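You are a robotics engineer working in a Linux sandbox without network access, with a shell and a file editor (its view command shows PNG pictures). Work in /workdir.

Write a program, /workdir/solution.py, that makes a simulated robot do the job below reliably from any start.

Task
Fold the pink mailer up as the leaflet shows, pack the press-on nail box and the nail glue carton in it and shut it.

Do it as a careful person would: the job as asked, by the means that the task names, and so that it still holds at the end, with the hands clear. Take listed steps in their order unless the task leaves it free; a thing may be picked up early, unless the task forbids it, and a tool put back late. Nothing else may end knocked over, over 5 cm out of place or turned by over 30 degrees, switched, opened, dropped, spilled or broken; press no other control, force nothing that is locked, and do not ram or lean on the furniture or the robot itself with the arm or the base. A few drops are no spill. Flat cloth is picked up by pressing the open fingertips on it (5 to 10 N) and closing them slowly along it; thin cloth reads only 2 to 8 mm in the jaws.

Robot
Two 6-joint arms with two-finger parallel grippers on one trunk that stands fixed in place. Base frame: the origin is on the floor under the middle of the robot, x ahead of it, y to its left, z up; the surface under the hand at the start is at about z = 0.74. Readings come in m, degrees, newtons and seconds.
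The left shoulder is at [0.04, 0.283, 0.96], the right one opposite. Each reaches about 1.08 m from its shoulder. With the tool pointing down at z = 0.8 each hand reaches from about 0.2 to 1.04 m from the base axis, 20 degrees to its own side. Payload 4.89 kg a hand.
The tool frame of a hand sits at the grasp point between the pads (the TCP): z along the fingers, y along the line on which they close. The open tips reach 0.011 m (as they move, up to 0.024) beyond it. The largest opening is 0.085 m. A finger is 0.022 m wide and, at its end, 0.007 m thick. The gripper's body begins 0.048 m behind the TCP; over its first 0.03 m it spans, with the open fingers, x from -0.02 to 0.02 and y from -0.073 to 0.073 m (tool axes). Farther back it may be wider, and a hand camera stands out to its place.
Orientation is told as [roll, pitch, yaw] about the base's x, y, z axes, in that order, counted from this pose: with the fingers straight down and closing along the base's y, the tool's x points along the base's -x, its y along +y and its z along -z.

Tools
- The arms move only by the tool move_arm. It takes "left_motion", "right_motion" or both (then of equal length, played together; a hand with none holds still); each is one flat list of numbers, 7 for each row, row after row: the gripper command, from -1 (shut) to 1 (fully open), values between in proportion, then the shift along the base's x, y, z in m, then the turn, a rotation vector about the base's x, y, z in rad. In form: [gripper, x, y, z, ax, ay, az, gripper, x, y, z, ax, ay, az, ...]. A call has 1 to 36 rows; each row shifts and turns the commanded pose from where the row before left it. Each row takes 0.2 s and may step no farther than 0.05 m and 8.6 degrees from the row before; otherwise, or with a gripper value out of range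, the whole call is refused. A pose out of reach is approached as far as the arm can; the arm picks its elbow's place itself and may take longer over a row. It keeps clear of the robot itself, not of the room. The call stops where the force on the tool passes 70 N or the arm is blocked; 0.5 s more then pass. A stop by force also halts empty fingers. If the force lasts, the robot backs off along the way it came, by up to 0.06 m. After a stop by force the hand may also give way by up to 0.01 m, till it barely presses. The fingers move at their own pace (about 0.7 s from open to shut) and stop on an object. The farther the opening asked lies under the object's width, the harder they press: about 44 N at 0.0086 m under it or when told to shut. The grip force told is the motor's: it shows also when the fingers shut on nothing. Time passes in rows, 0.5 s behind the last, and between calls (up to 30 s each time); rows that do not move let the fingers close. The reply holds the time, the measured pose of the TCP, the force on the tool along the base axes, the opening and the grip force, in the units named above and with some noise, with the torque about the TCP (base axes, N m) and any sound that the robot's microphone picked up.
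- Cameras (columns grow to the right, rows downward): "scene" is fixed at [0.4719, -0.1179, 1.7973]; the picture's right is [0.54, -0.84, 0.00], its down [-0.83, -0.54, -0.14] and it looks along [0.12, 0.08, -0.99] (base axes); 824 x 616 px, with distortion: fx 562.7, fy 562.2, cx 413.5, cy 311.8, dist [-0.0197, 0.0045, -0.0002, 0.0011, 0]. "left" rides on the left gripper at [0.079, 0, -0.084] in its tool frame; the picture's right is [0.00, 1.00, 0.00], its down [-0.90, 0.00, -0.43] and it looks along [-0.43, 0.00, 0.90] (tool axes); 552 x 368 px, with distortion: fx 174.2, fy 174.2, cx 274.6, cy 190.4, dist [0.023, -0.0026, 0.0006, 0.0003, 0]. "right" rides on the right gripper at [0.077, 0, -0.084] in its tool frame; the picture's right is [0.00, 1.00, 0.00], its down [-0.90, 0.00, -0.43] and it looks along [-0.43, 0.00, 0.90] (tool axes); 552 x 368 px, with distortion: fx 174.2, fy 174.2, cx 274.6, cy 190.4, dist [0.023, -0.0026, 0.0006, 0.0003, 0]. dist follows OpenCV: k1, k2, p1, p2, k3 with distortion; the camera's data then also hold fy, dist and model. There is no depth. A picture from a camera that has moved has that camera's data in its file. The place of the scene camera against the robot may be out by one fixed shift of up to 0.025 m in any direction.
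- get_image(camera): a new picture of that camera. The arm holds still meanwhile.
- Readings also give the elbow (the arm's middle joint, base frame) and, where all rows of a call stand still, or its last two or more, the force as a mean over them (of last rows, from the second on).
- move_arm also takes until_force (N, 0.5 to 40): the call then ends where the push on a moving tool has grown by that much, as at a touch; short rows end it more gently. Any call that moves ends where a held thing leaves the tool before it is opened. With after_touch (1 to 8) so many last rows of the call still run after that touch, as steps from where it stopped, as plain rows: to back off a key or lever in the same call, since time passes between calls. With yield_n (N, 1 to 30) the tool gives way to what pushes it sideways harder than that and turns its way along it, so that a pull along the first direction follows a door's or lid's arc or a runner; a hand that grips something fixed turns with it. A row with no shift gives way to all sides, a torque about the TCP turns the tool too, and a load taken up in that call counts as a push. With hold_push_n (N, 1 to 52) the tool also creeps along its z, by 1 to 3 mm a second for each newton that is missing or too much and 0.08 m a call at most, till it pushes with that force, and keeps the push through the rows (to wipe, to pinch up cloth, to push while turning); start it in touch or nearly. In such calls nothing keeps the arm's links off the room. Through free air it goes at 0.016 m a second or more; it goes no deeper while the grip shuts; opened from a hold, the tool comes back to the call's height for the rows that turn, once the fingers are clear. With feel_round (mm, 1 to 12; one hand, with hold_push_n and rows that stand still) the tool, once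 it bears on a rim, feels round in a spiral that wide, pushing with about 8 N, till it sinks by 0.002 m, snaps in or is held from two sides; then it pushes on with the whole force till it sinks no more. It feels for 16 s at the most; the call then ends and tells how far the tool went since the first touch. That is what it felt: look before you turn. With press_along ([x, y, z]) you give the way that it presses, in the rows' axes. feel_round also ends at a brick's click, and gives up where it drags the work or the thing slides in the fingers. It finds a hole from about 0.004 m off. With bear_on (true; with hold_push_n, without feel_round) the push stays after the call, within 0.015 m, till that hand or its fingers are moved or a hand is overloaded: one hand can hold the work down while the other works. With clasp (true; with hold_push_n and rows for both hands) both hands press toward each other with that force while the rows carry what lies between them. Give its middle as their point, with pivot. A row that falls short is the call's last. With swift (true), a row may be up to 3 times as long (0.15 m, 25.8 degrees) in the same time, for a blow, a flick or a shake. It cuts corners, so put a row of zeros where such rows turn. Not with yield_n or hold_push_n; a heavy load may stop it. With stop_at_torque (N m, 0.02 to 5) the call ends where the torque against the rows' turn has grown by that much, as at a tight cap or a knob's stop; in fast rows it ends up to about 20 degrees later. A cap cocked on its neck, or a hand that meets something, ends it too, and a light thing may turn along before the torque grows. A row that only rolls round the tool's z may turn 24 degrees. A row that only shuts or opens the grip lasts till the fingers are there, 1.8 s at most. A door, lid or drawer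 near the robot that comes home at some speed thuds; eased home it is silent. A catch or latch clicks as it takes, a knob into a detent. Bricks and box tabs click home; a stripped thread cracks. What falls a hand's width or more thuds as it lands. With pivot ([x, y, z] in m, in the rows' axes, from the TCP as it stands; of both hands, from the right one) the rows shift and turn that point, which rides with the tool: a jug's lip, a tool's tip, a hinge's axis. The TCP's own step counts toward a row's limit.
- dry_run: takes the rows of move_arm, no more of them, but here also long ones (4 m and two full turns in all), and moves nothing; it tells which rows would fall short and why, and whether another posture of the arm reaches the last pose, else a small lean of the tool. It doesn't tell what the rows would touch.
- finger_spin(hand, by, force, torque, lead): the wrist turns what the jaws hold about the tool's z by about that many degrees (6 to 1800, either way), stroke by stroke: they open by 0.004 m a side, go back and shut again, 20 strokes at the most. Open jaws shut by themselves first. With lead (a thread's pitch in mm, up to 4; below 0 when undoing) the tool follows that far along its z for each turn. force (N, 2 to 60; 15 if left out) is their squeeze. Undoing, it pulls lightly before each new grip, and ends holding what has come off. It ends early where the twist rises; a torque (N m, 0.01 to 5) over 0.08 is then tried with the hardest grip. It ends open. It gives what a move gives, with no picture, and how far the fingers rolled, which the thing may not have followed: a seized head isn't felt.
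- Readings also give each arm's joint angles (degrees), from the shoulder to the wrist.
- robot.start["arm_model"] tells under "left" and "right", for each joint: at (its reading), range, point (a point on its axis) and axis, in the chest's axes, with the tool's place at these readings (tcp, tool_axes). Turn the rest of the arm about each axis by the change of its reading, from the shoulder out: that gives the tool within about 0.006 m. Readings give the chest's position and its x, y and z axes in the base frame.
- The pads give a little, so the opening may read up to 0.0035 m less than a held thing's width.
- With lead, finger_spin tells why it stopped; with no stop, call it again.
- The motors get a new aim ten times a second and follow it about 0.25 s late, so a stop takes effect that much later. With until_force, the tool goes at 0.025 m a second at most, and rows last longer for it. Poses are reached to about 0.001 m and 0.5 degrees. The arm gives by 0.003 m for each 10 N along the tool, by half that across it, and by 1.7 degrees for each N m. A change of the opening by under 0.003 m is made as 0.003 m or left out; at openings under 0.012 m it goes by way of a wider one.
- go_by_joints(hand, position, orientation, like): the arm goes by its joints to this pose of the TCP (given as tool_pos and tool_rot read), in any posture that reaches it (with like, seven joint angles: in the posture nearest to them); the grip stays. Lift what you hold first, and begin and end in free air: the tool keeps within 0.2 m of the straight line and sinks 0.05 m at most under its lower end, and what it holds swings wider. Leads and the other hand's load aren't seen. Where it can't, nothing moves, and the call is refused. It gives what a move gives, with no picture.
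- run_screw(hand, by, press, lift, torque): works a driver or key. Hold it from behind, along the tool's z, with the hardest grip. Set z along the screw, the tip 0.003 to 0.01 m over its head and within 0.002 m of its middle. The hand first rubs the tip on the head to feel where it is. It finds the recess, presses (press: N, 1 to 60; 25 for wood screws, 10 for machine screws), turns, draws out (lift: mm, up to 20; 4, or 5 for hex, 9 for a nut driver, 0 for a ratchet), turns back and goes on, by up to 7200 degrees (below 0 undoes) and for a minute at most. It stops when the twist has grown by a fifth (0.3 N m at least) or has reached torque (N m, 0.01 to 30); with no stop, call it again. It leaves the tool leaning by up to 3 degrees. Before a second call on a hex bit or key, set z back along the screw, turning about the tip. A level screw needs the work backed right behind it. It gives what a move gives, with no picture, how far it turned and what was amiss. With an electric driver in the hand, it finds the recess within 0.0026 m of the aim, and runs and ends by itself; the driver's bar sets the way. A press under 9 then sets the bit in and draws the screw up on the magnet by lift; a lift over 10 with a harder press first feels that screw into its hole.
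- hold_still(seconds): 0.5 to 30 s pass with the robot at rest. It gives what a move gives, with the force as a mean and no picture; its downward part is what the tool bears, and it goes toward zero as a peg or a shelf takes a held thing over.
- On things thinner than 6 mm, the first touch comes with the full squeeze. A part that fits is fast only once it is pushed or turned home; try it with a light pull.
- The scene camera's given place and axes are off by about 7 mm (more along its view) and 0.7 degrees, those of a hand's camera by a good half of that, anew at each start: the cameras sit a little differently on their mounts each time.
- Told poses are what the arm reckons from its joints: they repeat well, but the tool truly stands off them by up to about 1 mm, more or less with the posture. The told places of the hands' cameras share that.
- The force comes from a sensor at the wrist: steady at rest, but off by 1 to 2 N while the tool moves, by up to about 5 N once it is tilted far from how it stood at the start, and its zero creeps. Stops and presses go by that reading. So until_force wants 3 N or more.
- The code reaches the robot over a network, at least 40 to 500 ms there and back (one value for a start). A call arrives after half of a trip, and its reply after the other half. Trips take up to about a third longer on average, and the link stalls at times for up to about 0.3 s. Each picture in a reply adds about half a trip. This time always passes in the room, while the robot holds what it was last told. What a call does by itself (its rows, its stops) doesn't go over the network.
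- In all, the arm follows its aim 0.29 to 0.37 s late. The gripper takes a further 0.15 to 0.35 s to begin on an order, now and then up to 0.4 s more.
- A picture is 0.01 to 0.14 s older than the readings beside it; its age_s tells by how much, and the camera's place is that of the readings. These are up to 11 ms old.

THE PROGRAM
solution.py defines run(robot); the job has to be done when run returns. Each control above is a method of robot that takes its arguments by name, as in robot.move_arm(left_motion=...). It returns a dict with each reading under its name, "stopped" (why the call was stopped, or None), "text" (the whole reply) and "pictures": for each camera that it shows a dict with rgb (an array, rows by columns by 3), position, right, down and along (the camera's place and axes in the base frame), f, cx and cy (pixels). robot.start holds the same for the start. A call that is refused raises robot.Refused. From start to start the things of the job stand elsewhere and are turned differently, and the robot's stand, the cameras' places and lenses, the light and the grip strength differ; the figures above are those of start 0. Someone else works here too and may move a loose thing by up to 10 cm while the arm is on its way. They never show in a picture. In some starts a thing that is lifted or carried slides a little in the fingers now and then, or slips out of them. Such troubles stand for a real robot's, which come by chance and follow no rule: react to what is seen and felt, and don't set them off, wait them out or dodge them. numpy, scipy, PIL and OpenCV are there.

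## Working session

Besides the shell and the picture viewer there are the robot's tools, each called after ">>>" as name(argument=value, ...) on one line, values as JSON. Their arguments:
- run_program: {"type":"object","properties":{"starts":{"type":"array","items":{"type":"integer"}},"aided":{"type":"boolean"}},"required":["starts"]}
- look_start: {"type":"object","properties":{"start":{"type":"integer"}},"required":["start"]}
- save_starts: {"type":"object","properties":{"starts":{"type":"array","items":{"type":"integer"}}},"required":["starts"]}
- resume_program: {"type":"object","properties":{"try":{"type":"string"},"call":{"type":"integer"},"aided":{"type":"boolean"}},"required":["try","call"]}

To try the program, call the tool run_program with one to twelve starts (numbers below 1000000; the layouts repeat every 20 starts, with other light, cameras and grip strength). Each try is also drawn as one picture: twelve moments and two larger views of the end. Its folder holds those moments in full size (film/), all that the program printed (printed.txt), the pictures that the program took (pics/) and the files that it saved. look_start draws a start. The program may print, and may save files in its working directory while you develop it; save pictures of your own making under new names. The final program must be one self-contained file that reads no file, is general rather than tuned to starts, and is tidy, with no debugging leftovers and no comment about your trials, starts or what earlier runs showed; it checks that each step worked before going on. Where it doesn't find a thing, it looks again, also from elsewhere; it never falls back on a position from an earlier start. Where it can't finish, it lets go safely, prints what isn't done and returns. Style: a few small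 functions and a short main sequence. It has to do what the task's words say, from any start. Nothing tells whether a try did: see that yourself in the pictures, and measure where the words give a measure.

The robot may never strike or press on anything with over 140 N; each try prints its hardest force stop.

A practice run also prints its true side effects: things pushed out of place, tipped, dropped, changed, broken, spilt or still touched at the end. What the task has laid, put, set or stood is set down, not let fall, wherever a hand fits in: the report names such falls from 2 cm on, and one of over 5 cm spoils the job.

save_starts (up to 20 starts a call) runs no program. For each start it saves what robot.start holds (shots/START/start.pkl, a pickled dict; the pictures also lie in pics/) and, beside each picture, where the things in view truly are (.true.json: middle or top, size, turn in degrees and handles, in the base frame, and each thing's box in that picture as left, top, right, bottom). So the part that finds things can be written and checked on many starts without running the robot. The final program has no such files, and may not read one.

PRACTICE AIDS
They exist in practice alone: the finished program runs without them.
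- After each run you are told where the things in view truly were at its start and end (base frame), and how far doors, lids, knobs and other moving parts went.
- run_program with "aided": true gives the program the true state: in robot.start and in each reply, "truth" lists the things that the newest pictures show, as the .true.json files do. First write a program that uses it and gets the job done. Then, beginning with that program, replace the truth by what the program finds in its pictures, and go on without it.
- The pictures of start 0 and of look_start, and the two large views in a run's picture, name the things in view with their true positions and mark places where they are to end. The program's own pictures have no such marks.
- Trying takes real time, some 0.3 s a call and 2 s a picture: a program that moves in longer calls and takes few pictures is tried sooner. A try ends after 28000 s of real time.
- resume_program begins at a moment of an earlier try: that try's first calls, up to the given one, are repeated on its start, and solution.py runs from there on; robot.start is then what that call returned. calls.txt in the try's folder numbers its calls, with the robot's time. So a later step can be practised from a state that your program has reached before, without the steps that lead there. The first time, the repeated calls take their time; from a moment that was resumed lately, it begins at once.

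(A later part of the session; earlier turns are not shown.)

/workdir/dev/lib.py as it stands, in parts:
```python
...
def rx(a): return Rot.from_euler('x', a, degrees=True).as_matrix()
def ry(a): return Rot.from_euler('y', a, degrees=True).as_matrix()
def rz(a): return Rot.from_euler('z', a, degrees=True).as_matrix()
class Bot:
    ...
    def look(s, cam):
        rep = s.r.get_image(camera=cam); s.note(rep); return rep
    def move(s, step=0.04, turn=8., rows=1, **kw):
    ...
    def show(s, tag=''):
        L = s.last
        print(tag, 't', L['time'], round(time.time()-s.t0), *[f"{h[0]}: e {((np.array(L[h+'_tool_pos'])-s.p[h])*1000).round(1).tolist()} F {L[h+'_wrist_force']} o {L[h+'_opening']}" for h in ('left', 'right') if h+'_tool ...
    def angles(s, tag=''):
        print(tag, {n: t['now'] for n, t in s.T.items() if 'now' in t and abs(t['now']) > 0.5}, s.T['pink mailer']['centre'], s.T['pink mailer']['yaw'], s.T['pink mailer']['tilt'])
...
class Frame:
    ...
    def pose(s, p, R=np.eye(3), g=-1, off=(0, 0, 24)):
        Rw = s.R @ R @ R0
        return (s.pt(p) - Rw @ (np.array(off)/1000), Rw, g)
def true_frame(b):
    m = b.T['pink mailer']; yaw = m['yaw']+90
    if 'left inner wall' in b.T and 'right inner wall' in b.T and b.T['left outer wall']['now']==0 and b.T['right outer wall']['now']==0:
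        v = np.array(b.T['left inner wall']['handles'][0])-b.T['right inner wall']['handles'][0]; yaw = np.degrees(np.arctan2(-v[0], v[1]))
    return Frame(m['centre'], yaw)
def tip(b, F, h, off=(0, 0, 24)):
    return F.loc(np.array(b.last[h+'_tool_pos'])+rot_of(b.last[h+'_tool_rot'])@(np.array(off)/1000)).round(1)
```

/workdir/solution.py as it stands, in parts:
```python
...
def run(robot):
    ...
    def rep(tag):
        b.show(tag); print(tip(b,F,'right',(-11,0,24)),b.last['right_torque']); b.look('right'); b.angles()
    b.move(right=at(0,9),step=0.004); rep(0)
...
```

>>> run_program(starts=[9], aided=true)

```text
start 9: the program ran to its end; ended at 11 s after 8 calls; force stops 0; side effects: mailer is still touched; picture: runs/008_start9/film.png
truly, at the start (base frame, m): pink mailer middle [0.503, -0.05, 0.741], turned -90.0 degrees; press-on nail box middle [0.596, 0.234, 0.748], turned 58.0 degrees; pink mailer inside top [0.507, -0.051, 0.743], turned -90.0 degrees; nail glue carton middle [0.575, -0.335, 0.748], turned -110.0 degrees; pink mailer right inner wall middle [0.502, -0.239, 0.741], turned to 0.0 degrees (shut 90.0, open 0.0); pink mailer right back ear middle [0.584, -0.165, 0.741], turned to 0.0 degrees (shut 90.0, open 0.0); pink mailer right wall top middle [0.502, -0.206, 0.741], turned to 0.0 degrees (shut 90.0, open 0.0); pink mailer right lid wing middle [0.668, -0.155, 0.741], turned to 0.0 degrees (shut 90.0, open 0.0); pink mailer left inner wall middle [0.504, 0.138, 0.741], turned to 0.0 degrees (shut 90.0, open 0.0); pink mailer left wall top middle [0.504, 0.105, 0.741], turned to 0.0 degrees (shut 90.0, open 0.0); pink mailer right outer wall middle [0.502, -0.173, 0.741], turned to -0.0 degrees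 (shut 90.0, open 0.0); pink mailer left outer wall middle [0.503, 0.073, 0.741], turned to -0.0 degrees (shut 90.0, open 0.0); pink mailer left back ear middle [0.585, 0.063, 0.741], turned to 0.0 degrees (shut 90.0, open 0.0); pink mailer left front ear middle [0.421, 0.064, 0.741], turned to -0.0 degrees (shut 90.0, open 0.0); pink mailer right front ear middle [0.42, -0.164, 0.741], turned to -0.0 degrees (shut 90.0, open 0.0); pink mailer left lid wing middle [0.669, 0.052, 0.741], turned to 0.0 degrees (shut 90.0, open 0.0)
truly, at the end (base frame, m): pink mailer middle [0.508, -0.051, 0.741], turned -90.0 degrees; press-on nail box middle [0.596, 0.234, 0.748], turned 58.0 degrees; pink mailer inside top [0.512, -0.051, 0.743], turned -90.0 degrees; nail glue carton middle [0.575, -0.335, 0.748], turned -110.0 degrees; pink mailer front wall middle [0.424, -0.051, 0.742], turned to 0.1 degrees (shut 90.0, open 0.0); pink mailer right outer wall middle [0.508, -0.174, 0.742], turned to 0.0 degrees (shut 90.0, open 0.0); pink mailer right front ear middle [0.425, -0.164, 0.742], turned to 0.0 degrees (shut 90.0, open 0.0); pink mailer back wall middle [0.591, -0.051, 0.742], turned to 0.0 degrees (shut 90.0, open 0.0); pink mailer right wall top middle [0.507, -0.207, 0.742], turned to 0.0 degrees (shut 90.0, open 0.0); pink mailer right back ear middle [0.59, -0.165, 0.742], turned to 0.0 degrees (shut 90.0, open 0.0); pink mailer left front ear middle [0.425, 0.063, 0.742], turned to 0.0 degrees (shut 90.0, open 0.0); pink mailer left outer wall middle [0.508, 0.072, 0.742], turned to 0.1 degrees (shut 90.0, open 0.0); pink mailer right inner wall middle [0.507, -0.239, 0.742], turned to -0.0 degrees (shut 90.0, open 0.0); pink mailer left back ear middle [0.59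, 0.063, 0.742], turned to 0.0 degrees (shut 90.0, open 0.0); pink mailer left wall top middle [0.508, 0.105, 0.742], turned to 0.0 degrees (shut 90.0, open 0.0); pink mailer lid middle [0.673, -0.051, 0.742], turned to -0.0 degrees (shut 90.0, open 0.0)
truly, parts that move: pink mailer right inner wall turns from 90 (shut) to 0 (open) degrees: 0 at the start, 0 to 0 on the way, -0 at the end; pink mailer right back ear turns from 90 (shut) to 0 (open) degrees: 0 at the start, 0 to 0 on the way, 0 at the end; pink mailer right wall top turns from 90 (shut) to 0 (open) degrees: 0 at the start, 0 to 0 on the way, 0 at the end; pink mailer right lid wing turns from 90 (shut) to 0 (open) degrees: 0 at the start, 0 to 0 on the way, 0 at the end; pink mailer left inner wall turns from 90 (shut) to 0 (open) degrees: 0 at the start, 0 to 0 on the way, 0 at the end; pink mailer left wall top turns from 90 (shut) to 0 (open) degrees: 0 at the start, 0 to 0 on the way, 0 at the end; pink mailer right outer wall turns from 90 (shut) to 0 (open) degrees: -0 at the start, -0 to -0 on the way, 0 at the end; pink mailer left outer wall turns from 90 (shut) to 0 (open) degrees: -0 at the start, -0 to 0.1 on the way, 0.1 at the end
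 t 3.5 11 l: e [0.5, -0.3, 0.6] F [0.2, 0.4, 0.4] o 0.0851 r: e [-0.7, 0.2, -0.1] F [0.0, -0.3, 0.1] o 0.0
 t 5.1 19 l: e [0.7, -0.4, 12.1] F [-7.2, 5.7, 34.0] o 0.0857 r: e [-0.6, -0.2, 0.1] F [0.1, 0.1, 0.4] o 0.0
0 t 6.6 33 l: e [3.3, -1.4, 11.9] F [1.0, 2.6, 29.6] o 0.0865 r: e [-5.2, 0.2, -0.1] F [-14.9, -0.5, 3.0] o 0.0
[-109.   -24.8    0. ] [0.01, 0.24, 0.01]
 {} [0.507, -0.051, 0.741] -90.0 0
10 t 8.7 51 l: e [3.9, -1.2, 11.8] F [1.9, 1.7, 29.7] o 0.0865 r: e [-4.0, 0.1, -1.6] F [-10.3, -0.8, -1.4] o 0.0
[-107.2  -25.     8.7] [0.05, 0.22, -0.01]
 {'front wall': 8.3} [0.508, -0.051, 0.741] -90.0 0
20 t 10.9 64 l: e [4.0, -1.2, 11.8] F [1.7, 1.6, 29.6] o 0.0865 r: e [-0.7, 0.7, -0.4] F [-0.2, -0.4, 0.0] o 0.0
[-103.2  -24.3   19.9] [0.05, -0.01, -0.01]
 {} [0.508, -0.051, 0.741] -90.0 0
```

```bash
cd /workdir; f=$(ls -d runs/* | tail -1)/printed.txt; head -c -2900 $f
```

```text
(no output)
```

```bash
cd /workdir/dev; cat > e3.py <<'E'
def run(robot):
    b = Bot(robot); F = true_frame(b)
    RL = ry(30); RR = rx(0); V=-25
    o=(0,0,11)
    b.move(left=[F.pose((-33,V,60),RL,1,o),F.pose((-33,V,14),RL,1,o)], right=[F.pose((-128,V,60),RR),F.pose((-128,V,5),RR)]); b.show()
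    dz=tip(b,F,'right')[2]-5
    b.move(left=F.pose((-36,V,-11),RL,1,o),right=F.pose((-126,V,0.0-dz),RR),step=0.008); b.show()
    r = 58.5
    def at(a, comp=0., d=0., lean=0):
        t=np.radians(a)
        if a<=60: return F.pose((-54-r*np.cos(t)-1.5*np.sin(t)+comp,V,0.0-dz+r*np.sin(t)-d),ry(-lean),-1,(-11,0,24))
        return F.pose((-54-48*np.cos(t)-1.5*np.sin(t)+comp,V,1.5+48*np.sin(t)-1.5*np.cos(t)),ry(-lean),-1,(-11,0,24))
    def rep(tag):
        b.show(tag); print(tip(b,F,'right',(-11,0,24)),b.last['right_torque']); b.look('right'); b.angles()
    b.move(right=at(0,9),step=0.004); b.show(0)
    for a0,a1,c in ((0,15,10),(15,25,10),(25,35,9),(35,50,8)):
        b.move(right=[at(a,c) for a in list(np.arange(a0+5,a1+.1,5))+[a1,a1]]); rep(a1)
        if b.T['front wall']['now']<1: return
    b.move(right=[at(50,0,10),at(50,-15,25,15),at(50,-30,35,30)],step=0.01); rep('free')
    b.move(right=[at(45,0,12,30)]+[at(a,4,0,30) for a in (70,80,90,90,90)],step=0.01); rep(90)
    b.move(right=[at(60,-15,25,30)],step=0.01); rep('free')
    b.last=robot.hold_still(seconds=4); rep('wait')
    b.move(right=[at(70,0,0,30),at(90,0,0,35),at(110,2,0,40),at(110,2,0,40),at(110,2,0,40)],step=0.01); rep(110)
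    b.move(right=[at(70,-15,20,30)],step=0.01); rep('free')
E
cat lib.py e3.py > ../solution.py
```

```text
(no output)
```

>>> run_program(starts=[9], aided=true)

```text
start 9: the program ran to its end; ended at 36 s after 23 calls; force stops 0; side effects: mailer is still touched; picture: runs/009_start9/film.png
truly, at the start (base frame, m): pink mailer middle [0.503, -0.05, 0.741], turned -90.0 degrees; press-on nail box middle [0.596, 0.234, 0.748], turned 58.0 degrees; pink mailer inside top [0.507, -0.051, 0.743], turned -90.0 degrees; nail glue carton middle [0.575, -0.335, 0.748], turned -110.0 degrees; pink mailer right inner wall middle [0.502, -0.239, 0.741], turned to 0.0 degrees (shut 90.0, open 0.0); pink mailer right back ear middle [0.584, -0.165, 0.741], turned to 0.0 degrees (shut 90.0, open 0.0); pink mailer right wall top middle [0.502, -0.206, 0.741], turned to 0.0 degrees (shut 90.0, open 0.0); pink mailer right lid wing middle [0.668, -0.155, 0.741], turned to 0.0 degrees (shut 90.0, open 0.0); pink mailer left inner wall middle [0.504, 0.138, 0.741], turned to 0.0 degrees (shut 90.0, open 0.0); pink mailer left wall top middle [0.504, 0.105, 0.741], turned to 0.0 degrees (shut 90.0, open 0.0); pink mailer right outer wall middle [0.502, -0.173, 0.741], turned to -0.0 degrees (shut 90.0, open 0.0); pink mailer left outer wall middle [0.503, 0.073, 0.741], turned to -0.0 degrees (shut 90.0, open 0.0); pink mailer left back ear middle [0.585, 0.063, 0.741], turned to 0.0 degrees (shut 90.0, open 0.0); pink mailer left front ear middle [0.421, 0.064, 0.741], turned to -0.0 degrees (shut 90.0, open 0.0); pink mailer right front ear middle [0.42, -0.164, 0.741], turned to -0.0 degrees (shut 90.0, open 0.0); pink mailer left lid wing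 middle [0.669, 0.052, 0.741], turned to 0.0 degrees (shut 90.0, open 0.0)
truly, at the end (base frame, m): pink mailer middle [0.506, -0.051, 0.741], turned -90.0 degrees; press-on nail box middle [0.596, 0.234, 0.748], turned 58.0 degrees; pink mailer inside top [0.51, -0.051, 0.743], turned -90.0 degrees; nail glue carton middle [0.575, -0.335, 0.748], turned -110.0 degrees; pink mailer front wall middle [0.435, -0.051, 0.765], turned to 54.2 degrees (shut 90.0, open 0.0); pink mailer right front ear middle [0.436, -0.165, 0.764], turned to 0.0 degrees (shut 90.0, open 0.0); pink mailer right outer wall middle [0.507, -0.174, 0.742], turned to 0.1 degrees (shut 90.0, open 0.0); pink mailer back wall middle [0.59, -0.051, 0.742], turned to 0.0 degrees (shut 90.0, open 0.0); pink mailer right wall top middle [0.507, -0.207, 0.742], turned to -0.0 degrees (shut 90.0, open 0.0); pink mailer right back ear middle [0.589, -0.164, 0.742], turned to 0.0 degrees (shut 90.0, open 0.0); pink mailer left front ear middle [0.436, 0.063, 0.764], turned to 0.0 degrees (shut 90.0, open 0.0); pink mailer left outer wall middle [0.506, 0.072, 0.742], turned to 0.4 degrees (shut 90.0, open 0.0); pink mailer right inner wall middle [0.507, -0.239, 0.742], turned to -0.0 degrees (shut 90.0, open 0.0); pink mailer left back ear middle [0.588, 0.063, 0.742], turned to 0.0 degrees (shut 90.0, open 0.0); pink mailer left wall top middle [0.506, 0.105, 0.742], turned to -0.0 degrees (shut 90.0, open 0.0); pink mailer lid middle [0.672, -0.051, 0.742], turned to -0.0 degrees (shut 90.0, open 0.0)
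truly, parts that move: pink mailer right inner wall turns from 90 (shut) to 0 (open) degrees: 0 at the start, 0 to 0 on the way, -0 at the end; pink mailer right back ear turns from 90 (shut) to 0 (open) degrees: 0 at the start, 0 to 0 on the way, 0 at the end; pink mailer right wall top turns from 90 (shut) to 0 (open) degrees: 0 at the start, 0 to 0 on the way, -0 at the end; pink mailer right lid wing turns from 90 (shut) to 0 (open) degrees: 0 at the start, 0 to 0 on the way, 0 at the end; pink mailer left inner wall turns from 90 (shut) to 0 (open) degrees: 0 at the start, 0 to 0 on the way, 0 at the end; pink mailer left wall top turns from 90 (shut) to 0 (open) degrees: 0 at the start, 0 to 0 on the way, -0 at the end; pink mailer right outer wall turns from 90 (shut) to 0 (open) degrees: -0 at the start, -0 to 0.1 on the way, 0.1 at the end; pink mailer left outer wall turns from 90 (shut) to 0 (open) degrees: -0 at the start, -0 to 0.4 on the way, 0.4 at the end
 t 3.5 9 l: e [-0.1, -0.3, -0.0] F [0.0, 0.2, 0.4] o 0.0851 r: e [-0.9, 0.4, 0.0] F [0.1, -0.4, 0.1] o 0.0
 t 5.3 19 l: e [2.9, -0.4, 18.1] F [-7.0, 7.9, 49.5] o 0.0857 r: e [-0.7, 0.6, -0.1] F [-0.3, 0.0, 0.2] o 0.0
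0 t 6.8 32 l: e [4.2, -1.4, 18.1] F [-1.1, 4.4, 46.2] o 0.086 r: e [-6.9, -0.1, 0.0] F [-19.2, -1.7, 3.9] o 0.0
15 t 8.8 48 l: e [5.2, -1.7, 17.9] F [1.9, 3.2, 44.7] o 0.0865 r: e [-6.8, -0.2, -1.9] F [-17.0, -1.6, -0.9] o 0.0
[-108.2  -25.3   13. ] [0.04, 0.4, -0.04]
 {'front wall': 12.7} [0.506, -0.051, 0.741] -90.0 0
25 t 10.9 64 l: e [5.2, -1.8, 17.9] F [2.4, 3.0, 44.2] o 0.0865 r: e [-6.6, -0.1, -0.6] F [-17.7, -2.4, 2.0] o 0.0
[-104.8  -25.2   23.9] [-0.02, 0.34, -0.05]
 {'front wall': 23.9} [0.506, -0.051, 0.741] -90.0 0
35 t 13.1 81 l: e [5.5, -1.7, 18.0] F [2.7, 2.4, 45.2] o 0.0865 r: e [-5.8, -0.1, -0.6] F [-16.6, -1.5, 0.6] o 0.0
[-99.8 -25.2  32.9] [-0.05, 0.04, -0.08]
 {'front wall': 33.7} [0.506, -0.051, 0.741] -90.0 0
50 t 15.4 95 l: e [6.3, -1.4, 18.2] F [8.2, 1.4, 42.9] o 0.0865 r: e [-7.5, -0.3, -2.4] F [-20.6, 1.1, -2.2] o 0.0
[-92.2 -25.3  42.5] [0.01, -0.59, -0.08]
 {'front wall': 45.2} [0.506, -0.051, 0.741] -90.0 0
free t 18.4 114 l: e [5.4, -1.6, 17.8] F [1.5, 3.3, 44.6] o 0.0865 r: e [-0.8, -0.1, 1.0] F [1.1, -1.7, 2.8] o 0.0
[-123.5  -25.1   10.9] [0.15, -0.01, 0.12]
 {'front wall': 20.8} [0.506, -0.051, 0.741] -90.0 0
90 t 22.2 139 l: e [5.4, -1.7, 17.8] F [2.8, 3.1, 43.8] o 0.0865 r: e [-1.5, 0.3, 10.7] F [-6.1, -6.2, 24.3] o 0.0
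[-52.6 -24.8  60.7] [0.0, -0.5, 0.02]
 {'front wall': 87.1} [0.506, -0.051, 0.741] -90.0 0
free t 24.8 154 l: e [5.5, -1.8, 17.8] F [2.2, 2.8, 44.1] o 0.0865 r: e [-2.7, 0.1, 2.5] F [-9.4, -3.2, 6.0] o 0.0
[-102.3  -24.9   28.1] [0.08, -0.01, 0.03]
 {'front wall': 26.3} [0.506, -0.051, 0.741] -90.0 0
wait t 29.9 184 l: e [5.5, -1.8, 17.8] F [2.9, 2.6, 43.8] o 0.0865 r: e [-2.8, 0.1, 2.3] F [-9.2, -3.0, 6.0] o 0.0
[-102.4  -24.9   27.9] [0.05, 0.01, 0.03]
 {'front wall': 26.2} [0.506, -0.051, 0.741] -90.0 0
110 t 33.3 203 l: e [5.6, -1.8, 17.8] F [2.2, 3.0, 43.9] o 0.0865 r: e [-1.8, 0.7, 0.8] F [-4.7, -1.8, 2.5] o 0.0
[-38.9 -24.3  47.8] [0.08, -0.09, 0.16]
 {'front wall': 105.6} [0.506, -0.051, 0.741] -90.0 0
free t 35.6 218 l: e [5.6, -1.8, 17.8] F [2.5, 2.7, 43.5] o 0.0865 r: e [-1.1, 0.1, -0.4] F [-0.4, -0.6, -0.2] o 0.0
[-88.  -24.9  45.7] [0.04, -0.02, 0.05]
 {'front wall': 54.2} [0.506, -0.051, 0.741] -90.0 0
```

```bash
cd /workdir; f=$(ls -d runs/* | tail -1)/printed.txt; head -c -1900 $f
```

```text
 t 3.5 9 l: e [-0.1, -0.3, -0.0] F [0.0, 0.2, 0.4] o 0.0851 r: e [-0.9, 0.4, 0.0] F [0.1, -0.4, 0.1] o 0.0
 t 5.3 19 l: e [2.9, -0.4, 18.1] F [-7.0, 7.9, 49.5] o 0.0857 r: e [-0.7, 0.6, -0.1] F [-0.3, 0.0, 0.2] o 0.0
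0 t 6.8 32 l: e [4.2, -1.4, 18.1] F [-1.1, 4.4, 46.2] o 0.086 r: e [-6.9, -0.1, 0.0] F [-19.2, -1.7, 3.9] o 0.0
15 t 8.8 48 l: e [5.2, -1.7, 17.9] F [1.9, 3.2, 44.7] o 0.0865 r: e [-6.8, -0.2, -1.9] F [-17.0, -1.6, -0.9] o 0.0
[-108.2  -25.3   13. ] [0.04, 0.4, -0.04]
 {'front wall': 12.7} [0.506, -0.051, 0
```

```bash
cd /workdir; cat > dev/sheet.py <<'E'
import sys,glob
from PIL import Image
import numpy as np
# usage: sheet.py pattern ncol scale [first last] ; run dir = newest unless RUN is set
import os
run=os.environ.get('RUN') or sorted(glob.glob('/workdir/runs/*'))[-1]
fs=sorted(glob.glob(run+'/'+sys.argv[1])); n=int(sys.argv[2]); sc=float(sys.argv[3])
fs=[f for f in fs if '/000_' not in f]
if len(sys.argv)>4: fs=fs[int(sys.argv[4]):int(sys.argv[5])]
ims=[Image.open(f).convert('RGB') for f in fs]
w=int(552*sc);h=int(368*sc)
W=Image.new('RGB',(w*n,h*((len(ims)+n-1)//n)))
from PIL import ImageDraw
for i,im in enumerate(ims):
    if 'scene' not in fs[i] and 'film' not in fs[i]: im=im.rotate(180)
    im=Image.fromarray((255*(np.array(im.resize((w,h),Image.LANCZOS))/255)**0.75).astype(np.uint8))
    ImageDraw.Draw(im).text((3,3),os.path.basename(fs[i]),fill=(255,255,0))
    W.paste(im,((i%n)*w,(i//n)*h))
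W.save('/workdir/view/a.png')
E
python3 dev/sheet.py 'pics/*right.png' 4 0.8
```

```text
(no output)
```

View /workdir/view/a.png

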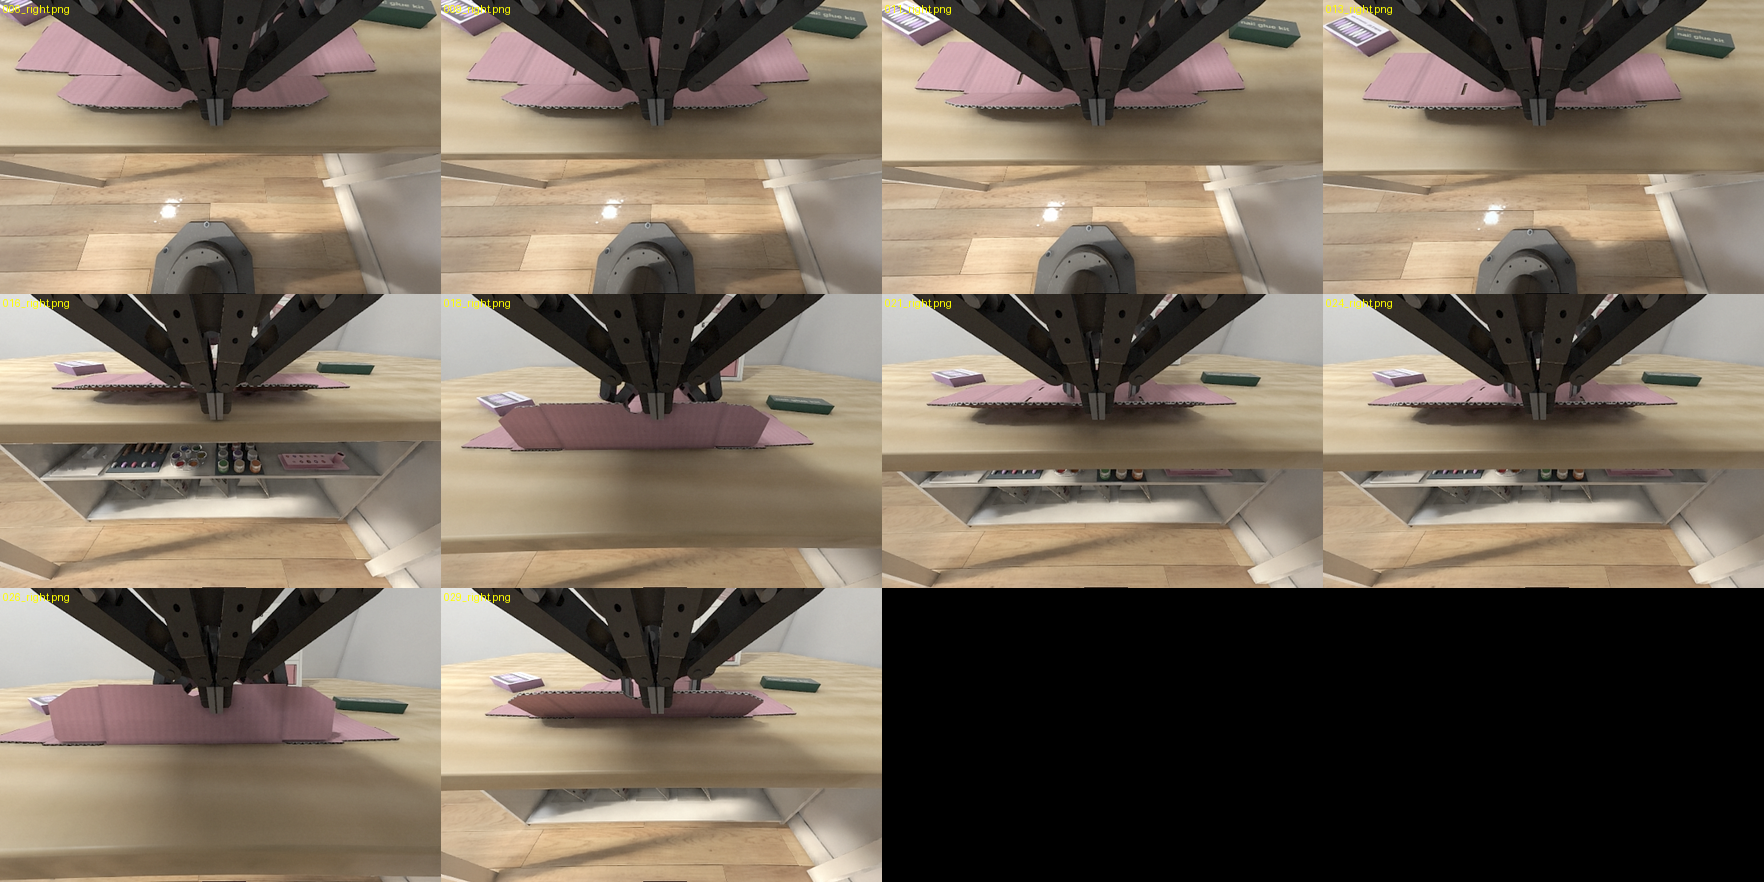

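```bash
cd /workdir/dev; cat > e5.py <<'E'
def sd(a): return np.sin(np.radians(a))
def cd(a): return np.cos(np.radians(a))
def run(robot):
    b = Bot(robot); F = true_frame(b)
    def rep(tag):
        b.show(tag); print(tip(b,F,'right',(-11,0,24)),b.last['right_torque']); b.look('right'); b.angles()
    o=(0,0,11)
    if F.c[0]<0.52:
        RL = ry(30); RR = rx(0); V=-25
        b.move(left=[F.pose((-33,V,60),RL,1,o),F.pose((-33,V,14),RL,1,o)], right=[F.pose((-128,V,60),RR),F.pose((-128,V,5),RR)])
        dz=tip(b,F,'right')[2]-5
        b.move(left=F.pose((-38,V,-11),RL,1,o),right=F.pose((-126,V,0.0-dz),RR),step=0.008)
        def at(a, comp=0., r=58.5, lean=0):
            return F.pose((-54-r*cd(a)-1.5*sd(a)+comp,V,0.0-dz+r*sd(a)),ry(-lean),-1,(-11,0,24))
        b.move(right=[at(0,9),at(0,9)],step=0.006)
        b.move(right=[at(a,10) for a in (5,10,15,20,25)]+[at(32,9),at(40,8,lean=6),at(48,7,56,12),at(48,7,56,12),at(48,7,56,12)]); rep(48)
        b.move(right=[at(55,6,52,20),at(65,5,48,28),at(75,5,46,34),at(90,5,45,40),at(90,5,45,40),at(90,5,45,40)]); rep(90)
        away=F.pose((-130,V,25),ry(-30),-1,(-11,0,24))
        b.move(right=[at(60,0,45,35),away],step=0.015); rep('free')
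        b.move(right=[at(45,0,45,35),at(70,5,45,38),at(90,5,45,40),at(108,5,45,40),at(108,5,45,40),at(108,5,45,40)],step=0.015); rep(108)
        b.move(right=[at(60,0,45,35),away],step=0.015); rep('free')
        b.move(left=[F.pose((-20,V,30),RL,1,o),F.pose((48,V,30),RL,1,o),F.pose((48,V,0),RL,1,o)],step=0.02)
        b.move(right=[at(45,0,45,35),at(70,5,45,35),at(90,5,45,35),at(110,4,45,35),at(135,2,45,30),at(135,2,45,30),at(135,2,45,30)],step=0.015); rep(135)
        b.move(right=[at(100,0,45,35),at(60,0,45,35),away],step=0.015); rep('free')
        b.move(right=[at(45,0,45,35),at(70,5,45,35),at(90,5,45,35),at(110,4,45,35),at(135,2,45,30),at(150,0,50,20),at(165,0,52,15),at(165,0,52,15),at(165,0,52,15)],step=0.015); rep(165)
        b.move(right=[at(135,0,50,30),at(100,0,45,35),at(60,0,45,35),away],step=0.015); rep('free')
        b.last=robot.hold_still(seconds=6); rep('wait')
    else:
        RL = rx(-30)@rz(90); RR=rz(90)
        b.move(left=[F.pose((0,-70,60),RL,1,o),F.pose((0,-70,14),RL,1,o)], right=[F.pose((0,-235,60),RR),F.pose((0,-235,5),RR)])
        dz=tip(b,F,'right')[2]-5
        b.move(left=F.pose((0,-72,-1),RL,1,o),right=F.pose((0,-231,0.0-dz),RR),step=0.008)
        def at(a, r, lean=0):
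            return F.pose((0,-93-r*cd(a),0.0-dz+r*sd(a)),rx(lean)@rz(90),-1,(-11,0,24))
        b.move(right=[at(0,121)]*3,step=0.006); b.show(0)
        b.move(right=[at(a,121-a/10) for a in (5,10,15,20,20,20)]); rep(20)
        b.move(right=[at(a,121-a/10) for a in (25,30,35,40,40,40)]); rep(40)
        b.move(right=[at(a,121-a/10-(a-40)/3,(a-40)) for a in (45,50,55,60,60,60)]); rep(60)
        b.move(right=[at(70,100,30),at(80,95,35),at(90,95,40),at(90,95,40),at(90,95,40)]); rep(90)
        b.move(right=[at(70,95,40),at(45,95,40),at(25,110,40),at(15,140,30)],step=0.02); rep('free')
E
cat lib.py e5.py > ../solution.py
```

```text
(no output)
```

>>> run_program(starts=[9,3], aided=true)

```text
start 9: the program ran to its end; ended at 47 s after 24 calls; force stops 1, the hardest at 70 N; side effects: none; picture: runs/010_start9/film.png
truly, at the start (base frame, m): pink mailer middle [0.503, -0.05, 0.741], turned -90.0 degrees; press-on nail box middle [0.596, 0.234, 0.748], turned 58.0 degrees; pink mailer inside top [0.507, -0.051, 0.743], turned -90.0 degrees; nail glue carton middle [0.575, -0.335, 0.748], turned -110.0 degrees; pink mailer right inner wall middle [0.502, -0.239, 0.741], turned to 0.0 degrees (shut 90.0, open 0.0); pink mailer right back ear middle [0.584, -0.165, 0.741], turned to 0.0 degrees (shut 90.0, open 0.0); pink mailer right wall top middle [0.502, -0.206, 0.741], turned to 0.0 degrees (shut 90.0, open 0.0); pink mailer right lid wing middle [0.668, -0.155, 0.741], turned to 0.0 degrees (shut 90.0, open 0.0); pink mailer left inner wall middle [0.504, 0.138, 0.741], turned to 0.0 degrees (shut 90.0, open 0.0); pink mailer left wall top middle [0.504, 0.105, 0.741], turned to 0.0 degrees (shut 90.0, open 0.0); pink mailer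 right outer wall middle [0.502, -0.173, 0.741], turned to -0.0 degrees (shut 90.0, open 0.0); pink mailer left outer wall middle [0.503, 0.073, 0.741], turned to -0.0 degrees (shut 90.0, open 0.0); pink mailer left back ear middle [0.585, 0.063, 0.741], turned to 0.0 degrees (shut 90.0, open 0.0); pink mailer left front ear middle [0.421, 0.064, 0.741], turned to -0.0 degrees (shut 90.0, open 0.0); pink mailer right front ear middle [0.42, -0.164, 0.741], turned to -0.0 degrees (shut 90.0, open 0.0); pink mailer left lid wing middle [0.669, 0.052, 0.741], turned to 0.0 degrees (shut 90.0, open 0.0)
truly, at the end (base frame, m): pink mailer middle [0.509, -0.051, 0.741], turned -91.0 degrees; press-on nail box middle [0.596, 0.234, 0.748], turned 58.0 degrees; pink mailer inside top [0.513, -0.051, 0.743], turned -91.0 degrees; nail glue carton middle [0.575, -0.335, 0.748], turned -110.0 degrees; pink mailer back wall middle [0.592, -0.053, 0.741], turned to -0.0 degrees (shut 90.0, open 0.0); pink mailer front wall middle [0.425, -0.05, 0.742], turned to 0.7 degrees (shut 90.0, open 0.0); pink mailer right back ear middle [0.589, -0.167, 0.742], turned to 0.0 degrees (shut 90.0, open 0.0); pink mailer right outer wall middle [0.506, -0.174, 0.742], turned to 0.0 degrees (shut 90.0, open 0.0); pink mailer lid middle [0.674, -0.054, 0.742], turned to 0.0 degrees (shut 90.0, open 0.0); pink mailer right front ear middle [0.424, -0.163, 0.742], turned to 0.0 degrees (shut 90.0, open 0.0); pink mailer right lid wing middle [0.673, -0.158, 0.742], turned to 0.0 degrees (shut 90.0, open 0.0); pink mailer left back ear middle [0.593, 0.061, 0.742], turned to 0.0 degrees (shut 90.0, open 0.0); pink mailer right wall top middle [0.506, -0.207, 0.742], turned to -0.0 degrees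 (shut 90.0, open 0.0); pink mailer left outer wall middle [0.511, 0.072, 0.742], turned to 0.0 degrees (shut 90.0, open 0.0); pink mailer left front ear middle [0.429, 0.064, 0.742], turned to 0.0 degrees (shut 90.0, open 0.0); pink mailer left lid wing middle [0.676, 0.049, 0.742], turned to 0.0 degrees (shut 90.0, open 0.0)
truly, parts that move: pink mailer right inner wall turns from 90 (shut) to 0 (open) degrees: 0 at the start, 0 to 0 on the way, -0 at the end; pink mailer right back ear turns from 90 (shut) to 0 (open) degrees: 0 at the start, 0 to 0 on the way, 0 at the end; pink mailer right wall top turns from 90 (shut) to 0 (open) degrees: 0 at the start, 0 to 0 on the way, -0 at the end; pink mailer right lid wing turns from 90 (shut) to 0 (open) degrees: 0 at the start, 0 to 0 on the way, 0 at the end; pink mailer left inner wall turns from 90 (shut) to 0 (open) degrees: 0 at the start, 0 to 0 on the way, 0 at the end; pink mailer left wall top turns from 90 (shut) to 0 (open) degrees: 0 at the start, 0 to 0 on the way, -0 at the end; pink mailer right outer wall turns from 90 (shut) to 0 (open) degrees: -0 at the start, -0 to 0.1 on the way, 0 at the end; pink mailer left outer wall turns from 90 (shut) to 0 (open) degrees: -0 at the start, -0 to 0.1 on the way, 0 at the end
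STOP stopped in row 3 (left hand): the force on the tool passed its limit a
48 t 9.8 45 l: e [5.8, -0.8, 19.1] F [1.1, 2.7, 4.1] o 0.0857 r: e [-0.9, 0.3, -0.3] F [-0.4, -0.6, -0.1] o 0.0
[-86.6 -24.8  41.2] [0.08, -0.05, 0.01]
 {'front wall': 0.7} [0.509, -0.051, 0.741] -91.0 0
90 t 12.4 56 l: e [5.7, -1.0, 19.1] F [0.8, 1.9, 4.2] o 0.0857 r: e [-0.8, -0.1, 0.4] F [-1.1, -1.1, 0.1] o 0.0
[-51.4 -25.1  45.3] [0.08, -0.07, 0.11]
 {'front wall': 0.7} [0.509, -0.051, 0.741] -91.0 0
free t 14.9 73 l: e [5.7, -1.0, 19.1] F [0.8, 2.1, 4.3] o 0.0857 r: e [-1.3, 0.5, 0.2] F [-0.6, -1.2, 0.5] o 0.0
[-131.3  -24.5   25.2] [0.13, -0.03, 0.07]
 {'front wall': 0.7} [0.509, -0.051, 0.741] -91.0 0
108 t 18.3 94 l: e [5.7, -1.0, 19.1] F [1.1, 2.0, 4.3] o 0.0857 r: e [-1.3, 0.6, -0.2] F [-1.7, -1.5, 0.3] o 0.0
[-37.9 -24.4  42.5] [0.09, -0.14, 0.14]
 {'front wall': 0.7} [0.509, -0.051, 0.741] -91.0 0
free t 21.2 108 l: e [5.7, -1.0, 19.1] F [0.8, 2.0, 4.8] o 0.0857 r: e [-1.1, 0.7, 0.1] F [0.2, -1.0, 0.5] o 0.0
[-131.1  -24.3   25.1] [0.08, 0.08, 0.06]
 {'front wall': 0.7} [0.509, -0.051, 0.741] -91.0 0
135 t 27.6 131 l: e [5.2, -0.7, 18.0] F [0.7, 0.3, 0.5] o 0.0851 r: e [-0.6, 0.4, 0.4] F [-1.2, -0.8, 0.4] o 0.0
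[-21.9 -24.6  32.2] [0.04, -0.11, 0.05]
 {'front wall': 0.7} [0.509, -0.051, 0.741] -91.0 0
free t 30.7 141 l: e [5.1, -0.7, 18.0] F [0.5, 0.6, 0.3] o 0.0851 r: e [-0.4, 0.8, 0.0] F [0.1, -0.9, 0.2] o 0.0
[-130.4  -24.2   24.9] [0.07, 0.07, 0.07]
 {'front wall': 0.7} [0.509, -0.051, 0.741] -91.0 0
165 t 35.0 158 l: e [5.1, -0.7, 18.0] F [0.5, 1.0, 0.3] o 0.0851 r: e [0.0, 0.6, -0.5] F [-0.9, -0.3, 0.8] o 0.0
[ -4.2 -24.4  12.9] [0.03, -0.08, 0.03]
 {'front wall': 0.7} [0.509, -0.051, 0.741] -91.0 0
free t 38.9 172 l: e [5.1, -0.8, 18.0] F [0.5, 0.7, 0.5] o 0.0851 r: e [0.0, 0.5, -1.1] F [-0.1, -1.0, 0.5] o 0.0
[-130.   -24.5   23.9] [0.1, 0.05, 0.08]
 {'front wall': 0.7} [0.509, -0.051, 0.741] -91.0 0
wait t 46.0 199 l: e [5.1, -0.8, 18.0] F [0.5, 1.0, 0.2] o 0.0851 r: e [0.1, 0.5, -1.3] F [-0.5, -0.7, 0.6] o 0.0
[-129.9  -24.5   23.7] [0.07, 0.01, 0.08]
 {'front wall': 0.7} [0.509, -0.051, 0.741] -91.0 0

start 3: the program ran to its end; ended at 18 s after 13 calls; force stops 0; side effects: mailer is still touched; picture: runs/010_start3/film.png
truly, at the start (base frame, m): pink mailer middle [0.555, -0.053, 0.741], turned -91.0 degrees; press-on nail box middle [0.632, 0.286, 0.748], turned -138.0 degrees; pink mailer inside top [0.559, -0.053, 0.743], turned -91.0 degrees; nail glue carton middle [0.606, -0.356, 0.748], turned 172.0 degrees; pink mailer right inner wall middle [0.551, -0.241, 0.741], turned to 0.0 degrees (shut 90.0, open 0.0); pink mailer right wall top middle [0.552, -0.208, 0.741], turned to 0.0 degrees (shut 90.0, open 0.0); pink mailer right outer wall middle [0.553, -0.176, 0.741], turned to -0.0 degrees (shut 90.0, open 0.0); pink mailer right back ear middle [0.635, -0.168, 0.741], turned to 0.0 degrees (shut 90.0, open 0.0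); pink mailer left inner wall middle [0.559, 0.136, 0.741], turned to 0.0 degrees (shut 90.0, open 0.0); pink mailer right front ear middle [0.471, -0.165, 0.741], turned to -0.0 degrees (shut 90.0, open 0.0); pink mailer right lid wing middle [0.719, -0.159, 0.741], turned to 0.0 degrees (shut 90.0, open 0.0); pink mailer left wall top middle [0.558, 0.103, 0.741], turned to 0.0 degrees (shut 90.0, open 0.0); pink mailer left back ear middle [0.64, 0.059, 0.741], turned to 0.0 degrees (shut 90.0, open 0.0); pink mailer left outer wall middle [0.558, 0.07, 0.741], turned to -0.0 degrees (shut 90.0, open 0.0); pink mailer left lid wing middle [0.723, 0.048, 0.741], turned to 0.0 degrees (shut 90.0, open 0.0); leaflet middle [0.94, 0.103, 0.873], turned -80.0 degrees
truly, at the end (base frame, m): pink mailer middle [0.555, -0.053, 0.741], turned -91.0 degrees; press-on nail box middle [0.632, 0.286, 0.748], turned -138.0 degrees; pink mailer inside top [0.559, -0.053, 0.743], turned -91.0 degrees; nail glue carton middle [0.606, -0.356, 0.748], turned 172.0 degrees; pink mailer right outer wall middle [0.553, -0.176, 0.742], turned to 0.3 degrees (shut 90.0, open 0.0); pink mailer right inner wall middle [0.552, -0.241, 0.742], turned to 0.1 degrees (shut 90.0, open 0.0); pink mailer right wall top middle [0.552, -0.209, 0.742], turned to -0.0 degrees (shut 90.0, open 0.0); pink mailer right back ear middle [0.635, -0.168, 0.742], turned to 0.0 degrees (shut 90.0, open 0.0); pink mailer right front ear middle [0.471, -0.165, 0.742], turned to 0.0 degrees (shut 90.0, open 0.0); pink mailer back wall middle [0.639, -0.054, 0.741], turned to 0.0 degrees (shut 90.0, open 0.0); pink mailer front wall middle [0.472, -0.051, 0.742], turned to 0.0 degrees (shut 90.0, open 0.0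); pink mailer right lid wing middle [0.719, -0.16, 0.741], turned to 0.0 degrees (shut 90.0, open 0.0); pink mailer lid middle [0.721, -0.056, 0.741], turned to -0.0 degrees (shut 90.0, open 0.0); pink mailer left outer wall middle [0.558, 0.07, 0.741], turned to -0.0 degrees (shut 90.0, open 0.0); pink mailer left back ear middle [0.64, 0.059, 0.742], turned to 0.0 degrees (shut 90.0, open 0.0); pink mailer left front ear middle [0.475, 0.062, 0.742], turned to -0.0 degrees (shut 90.0, open 0.0)
truly, parts that move: pink mailer right inner wall turns from 90 (shut) to 0 (open) degrees: 0 at the start, 0 to 0.1 on the way, 0.1 at the end; pink mailer right wall top turns from 90 (shut) to 0 (open) degrees: 0 at the start, 0 to 0 on the way, -0 at the end; pink mailer right outer wall turns from 90 (shut) to 0 (open) degrees: -0 at the start, -0 to 0.3 on the way, 0.3 at the end; pink mailer right back ear turns from 90 (shut) to 0 (open) degrees: 0 at the start, 0 to 0 on the way, 0 at the end; pink mailer left inner wall turns from 90 (shut) to 0 (open) degrees: 0 at the start, 0 to 0 on the way, 0 at the end; pink mailer right front ear turns from 90 (shut) to 0 (open) degrees: -0 at the start, -0 to -0 on the way, 0 at the end; pink mailer right lid wing turns from 90 (shut) to 0 (open) degrees: 0 at the start, 0 to 0 on the way, 0 at the end; pink mailer left wall top turns from 90 (shut) to 0 (open) degrees: 0 at the start, 0 to 0 on the way, 0 at the end
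0 t 6.1 22 l: e [0.6, -0.1, 8.2] F [-1.7, 4.5, 18.7] o 0.0855 r: e [-1.2, -1.4, 0.0] F [0.1, -2.7, 0.6] o 0.0
20 t 8.0 35 l: e [0.6, -0.1, 8.2] F [-1.5, 4.2, 18.6] o 0.0855 r: e [-1.4, -0.4, -0.0] F [0.4, 0.1, 0.5] o 0.0
[  -1.3 -205.3   40.9] [-0.01, 0.06, -0.01]
 {} [0.555, -0.053, 0.741] -91.0 0
40 t 10.2 47 l: e [0.6, -0.1, 8.2] F [-1.8, 3.9, 18.4] o 0.0855 r: e [-1.1, -1.0, 0.1] F [0.2, 0.0, 0.1] o 0.0
[  -1.  -183.7   75.5] [0.0, 0.01, -0.01]
 {} [0.555, -0.053, 0.741] -91.0 0
60 t 12.4 59 l: e [0.6, -0.1, 8.2] F [-1.7, 4.0, 18.7] o 0.0855 r: e [-1.1, -0.7, 0.9] F [-0.7, -1.2, 0.4] o 0.0
[  -1.1 -147.9   94.9] [0.14, -0.09, -0.06]
 {} [0.555, -0.053, 0.741] -91.0 0
90 t 14.7 75 l: e [0.6, -0.1, 8.2] F [-1.8, 3.6, 18.5] o 0.0855 r: e [-1.1, -0.9, 0.8] F [-1.4, -1.4, 0.6] o 0.0
[ -1.  -93.9  95.9] [0.07, -0.12, -0.17]
 {} [0.555, -0.053, 0.741] -91.0 0
free t 17.5 94 l: e [0.6, -0.2, 8.2] F [-1.8, 3.9, 18.4] o 0.0855 r: e [-0.8, -0.9, 0.2] F [-1.0, -0.7, 0.3] o 0.0
[  -0.8 -229.1   36.7] [0.07, -0.09, -0.09]
 {} [0.555, -0.053, 0.741] -91.0 0
```

```bash
cd /workdir; for d in $(ls -d runs/* | tail -2); do head -c -1000 $d/printed.txt; echo; done
```

```text
0 t 6.1 22 l: e [0.6, -0.1, 8.2] F [-1.7, 4.5, 18.7] o 0.0855 r
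STOP stopped in row 3 (left hand): the force on the tool passed its limit a
48 t 9.8 45 l: e [5.8, -0.8, 19.1] F [1.1, 2.7, 4.1] o 0.0857 r: e [-0.9, 0.3, -0.3] F [-0.4, -0.6, -0.1] o 0.0
[-86.6 -24.8  41.2] [0.08, -0.05, 0.01]
 {'front wall': 0.7} [0.509, -0.051, 0.741] -91.0 0
90 t 12.4 56 l: e [5.7, -1.0, 19.1] F [0.8, 1.9, 4.2] o 0.0857 r: e [-0.8, -0.1, 0.4] F [-1.1, -1.1, 0.1] o 0.0
[-51.4 -25.1  45.3] [0.08, -0.07, 0.11]
 {'front wall': 0.7} [0.509, -0.051, 0.741] -91.0 0
free t 14.9 73 l: e [5.7, -1.0, 19.1] F [0.8, 2.1, 4.3] o 0.0857 r: e [-1.3, 0.5, 0.2] F [-0.6, -1.2, 0.5] o 0.0
[-131.3  -24.5   25.2] [0.13, -0.03, 0.07]
 {'front wall': 0.7} [0.509, -0.051, 0.741] -91.0 0
108 t 18.3 94 l: e [5.7, -1.0, 19.1] F [1.1, 2.0, 4.3] o 0.0857 r: e [-1.3, 0.6, -0.2] F [-1.7, -1.5, 0.3] o 0.0
[-37.9 -24.4  42.5] [0.09, -0.14, 0.14]
 {'front wall': 0.7} [0.509, -0.051, 0.741] -91.0 0
free t 21.2 108 l: e [5.7, -1.0, 19.1] F [0.8, 2.0, 4.8] o 0.0857 r: e [-1.1, 0.7, 0.1] F [0.2, -1.0, 0.5] o 0.0
[-131.1  -24.3   25.1] [0.08, 0.08, 0.06]
 {'front wall': 0.7} [0.509, -0.051, 0.741] -91.0 0
135 t 27.6 131 l: e [5.2, -0.7, 
```

```bash
cd /workdir/dev; python3 - <<'E'
s=open('e5.py').read()
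s=s.replace("b.move(left=F.pose((-38,V,-11),RL,1,o),right=F.pose((-126,V,0.0-dz),RR),step=0.008)","b.move(left=F.pose((-34,V,7),RL,1,o),right=F.pose((-126,V,0.0-dz),RR),step=0.004); b.move(left=F.pose((-36,V,-9),RL,1,o),step=0.004); b.show()")
s=s.replace("; rep(48)","; rep(48)\n        if b.T['front wall']['now']<5: return")
s=s.replace("F.pose((0,-72,-1),RL,1,o),right=F.pose((0,-231,0.0-dz),RR),step=0.008","F.pose((0,-72,-4),RL,1,o),right=F.pose((0,-231,0.0-dz),RR),step=0.005")
s=s.replace("at(0,121)","at(0,117.5)")
s=s.replace("b.move(right=[at(a,121-a/10) for a in (5,10,15,20,20,20)]); rep(20)","b.move(right=[at(a,117.5) for a in (2,4,6,6,6)]); rep(6)\n        b.move(right=[at(a,117.5) for a in (9,12,15,15,15)]); rep(15)\n        if b.T['right outer wall']['now']<2: return")
s=s.replace("121-a/10","119-a/10").replace("for a in (25,30,35,40,40,40)","for a in (20,25,30,35,40,40,40)")
open('e5.py','w').write(s)
E
cat lib.py e5.py > ../solution.py
```

```text
(no output)
```

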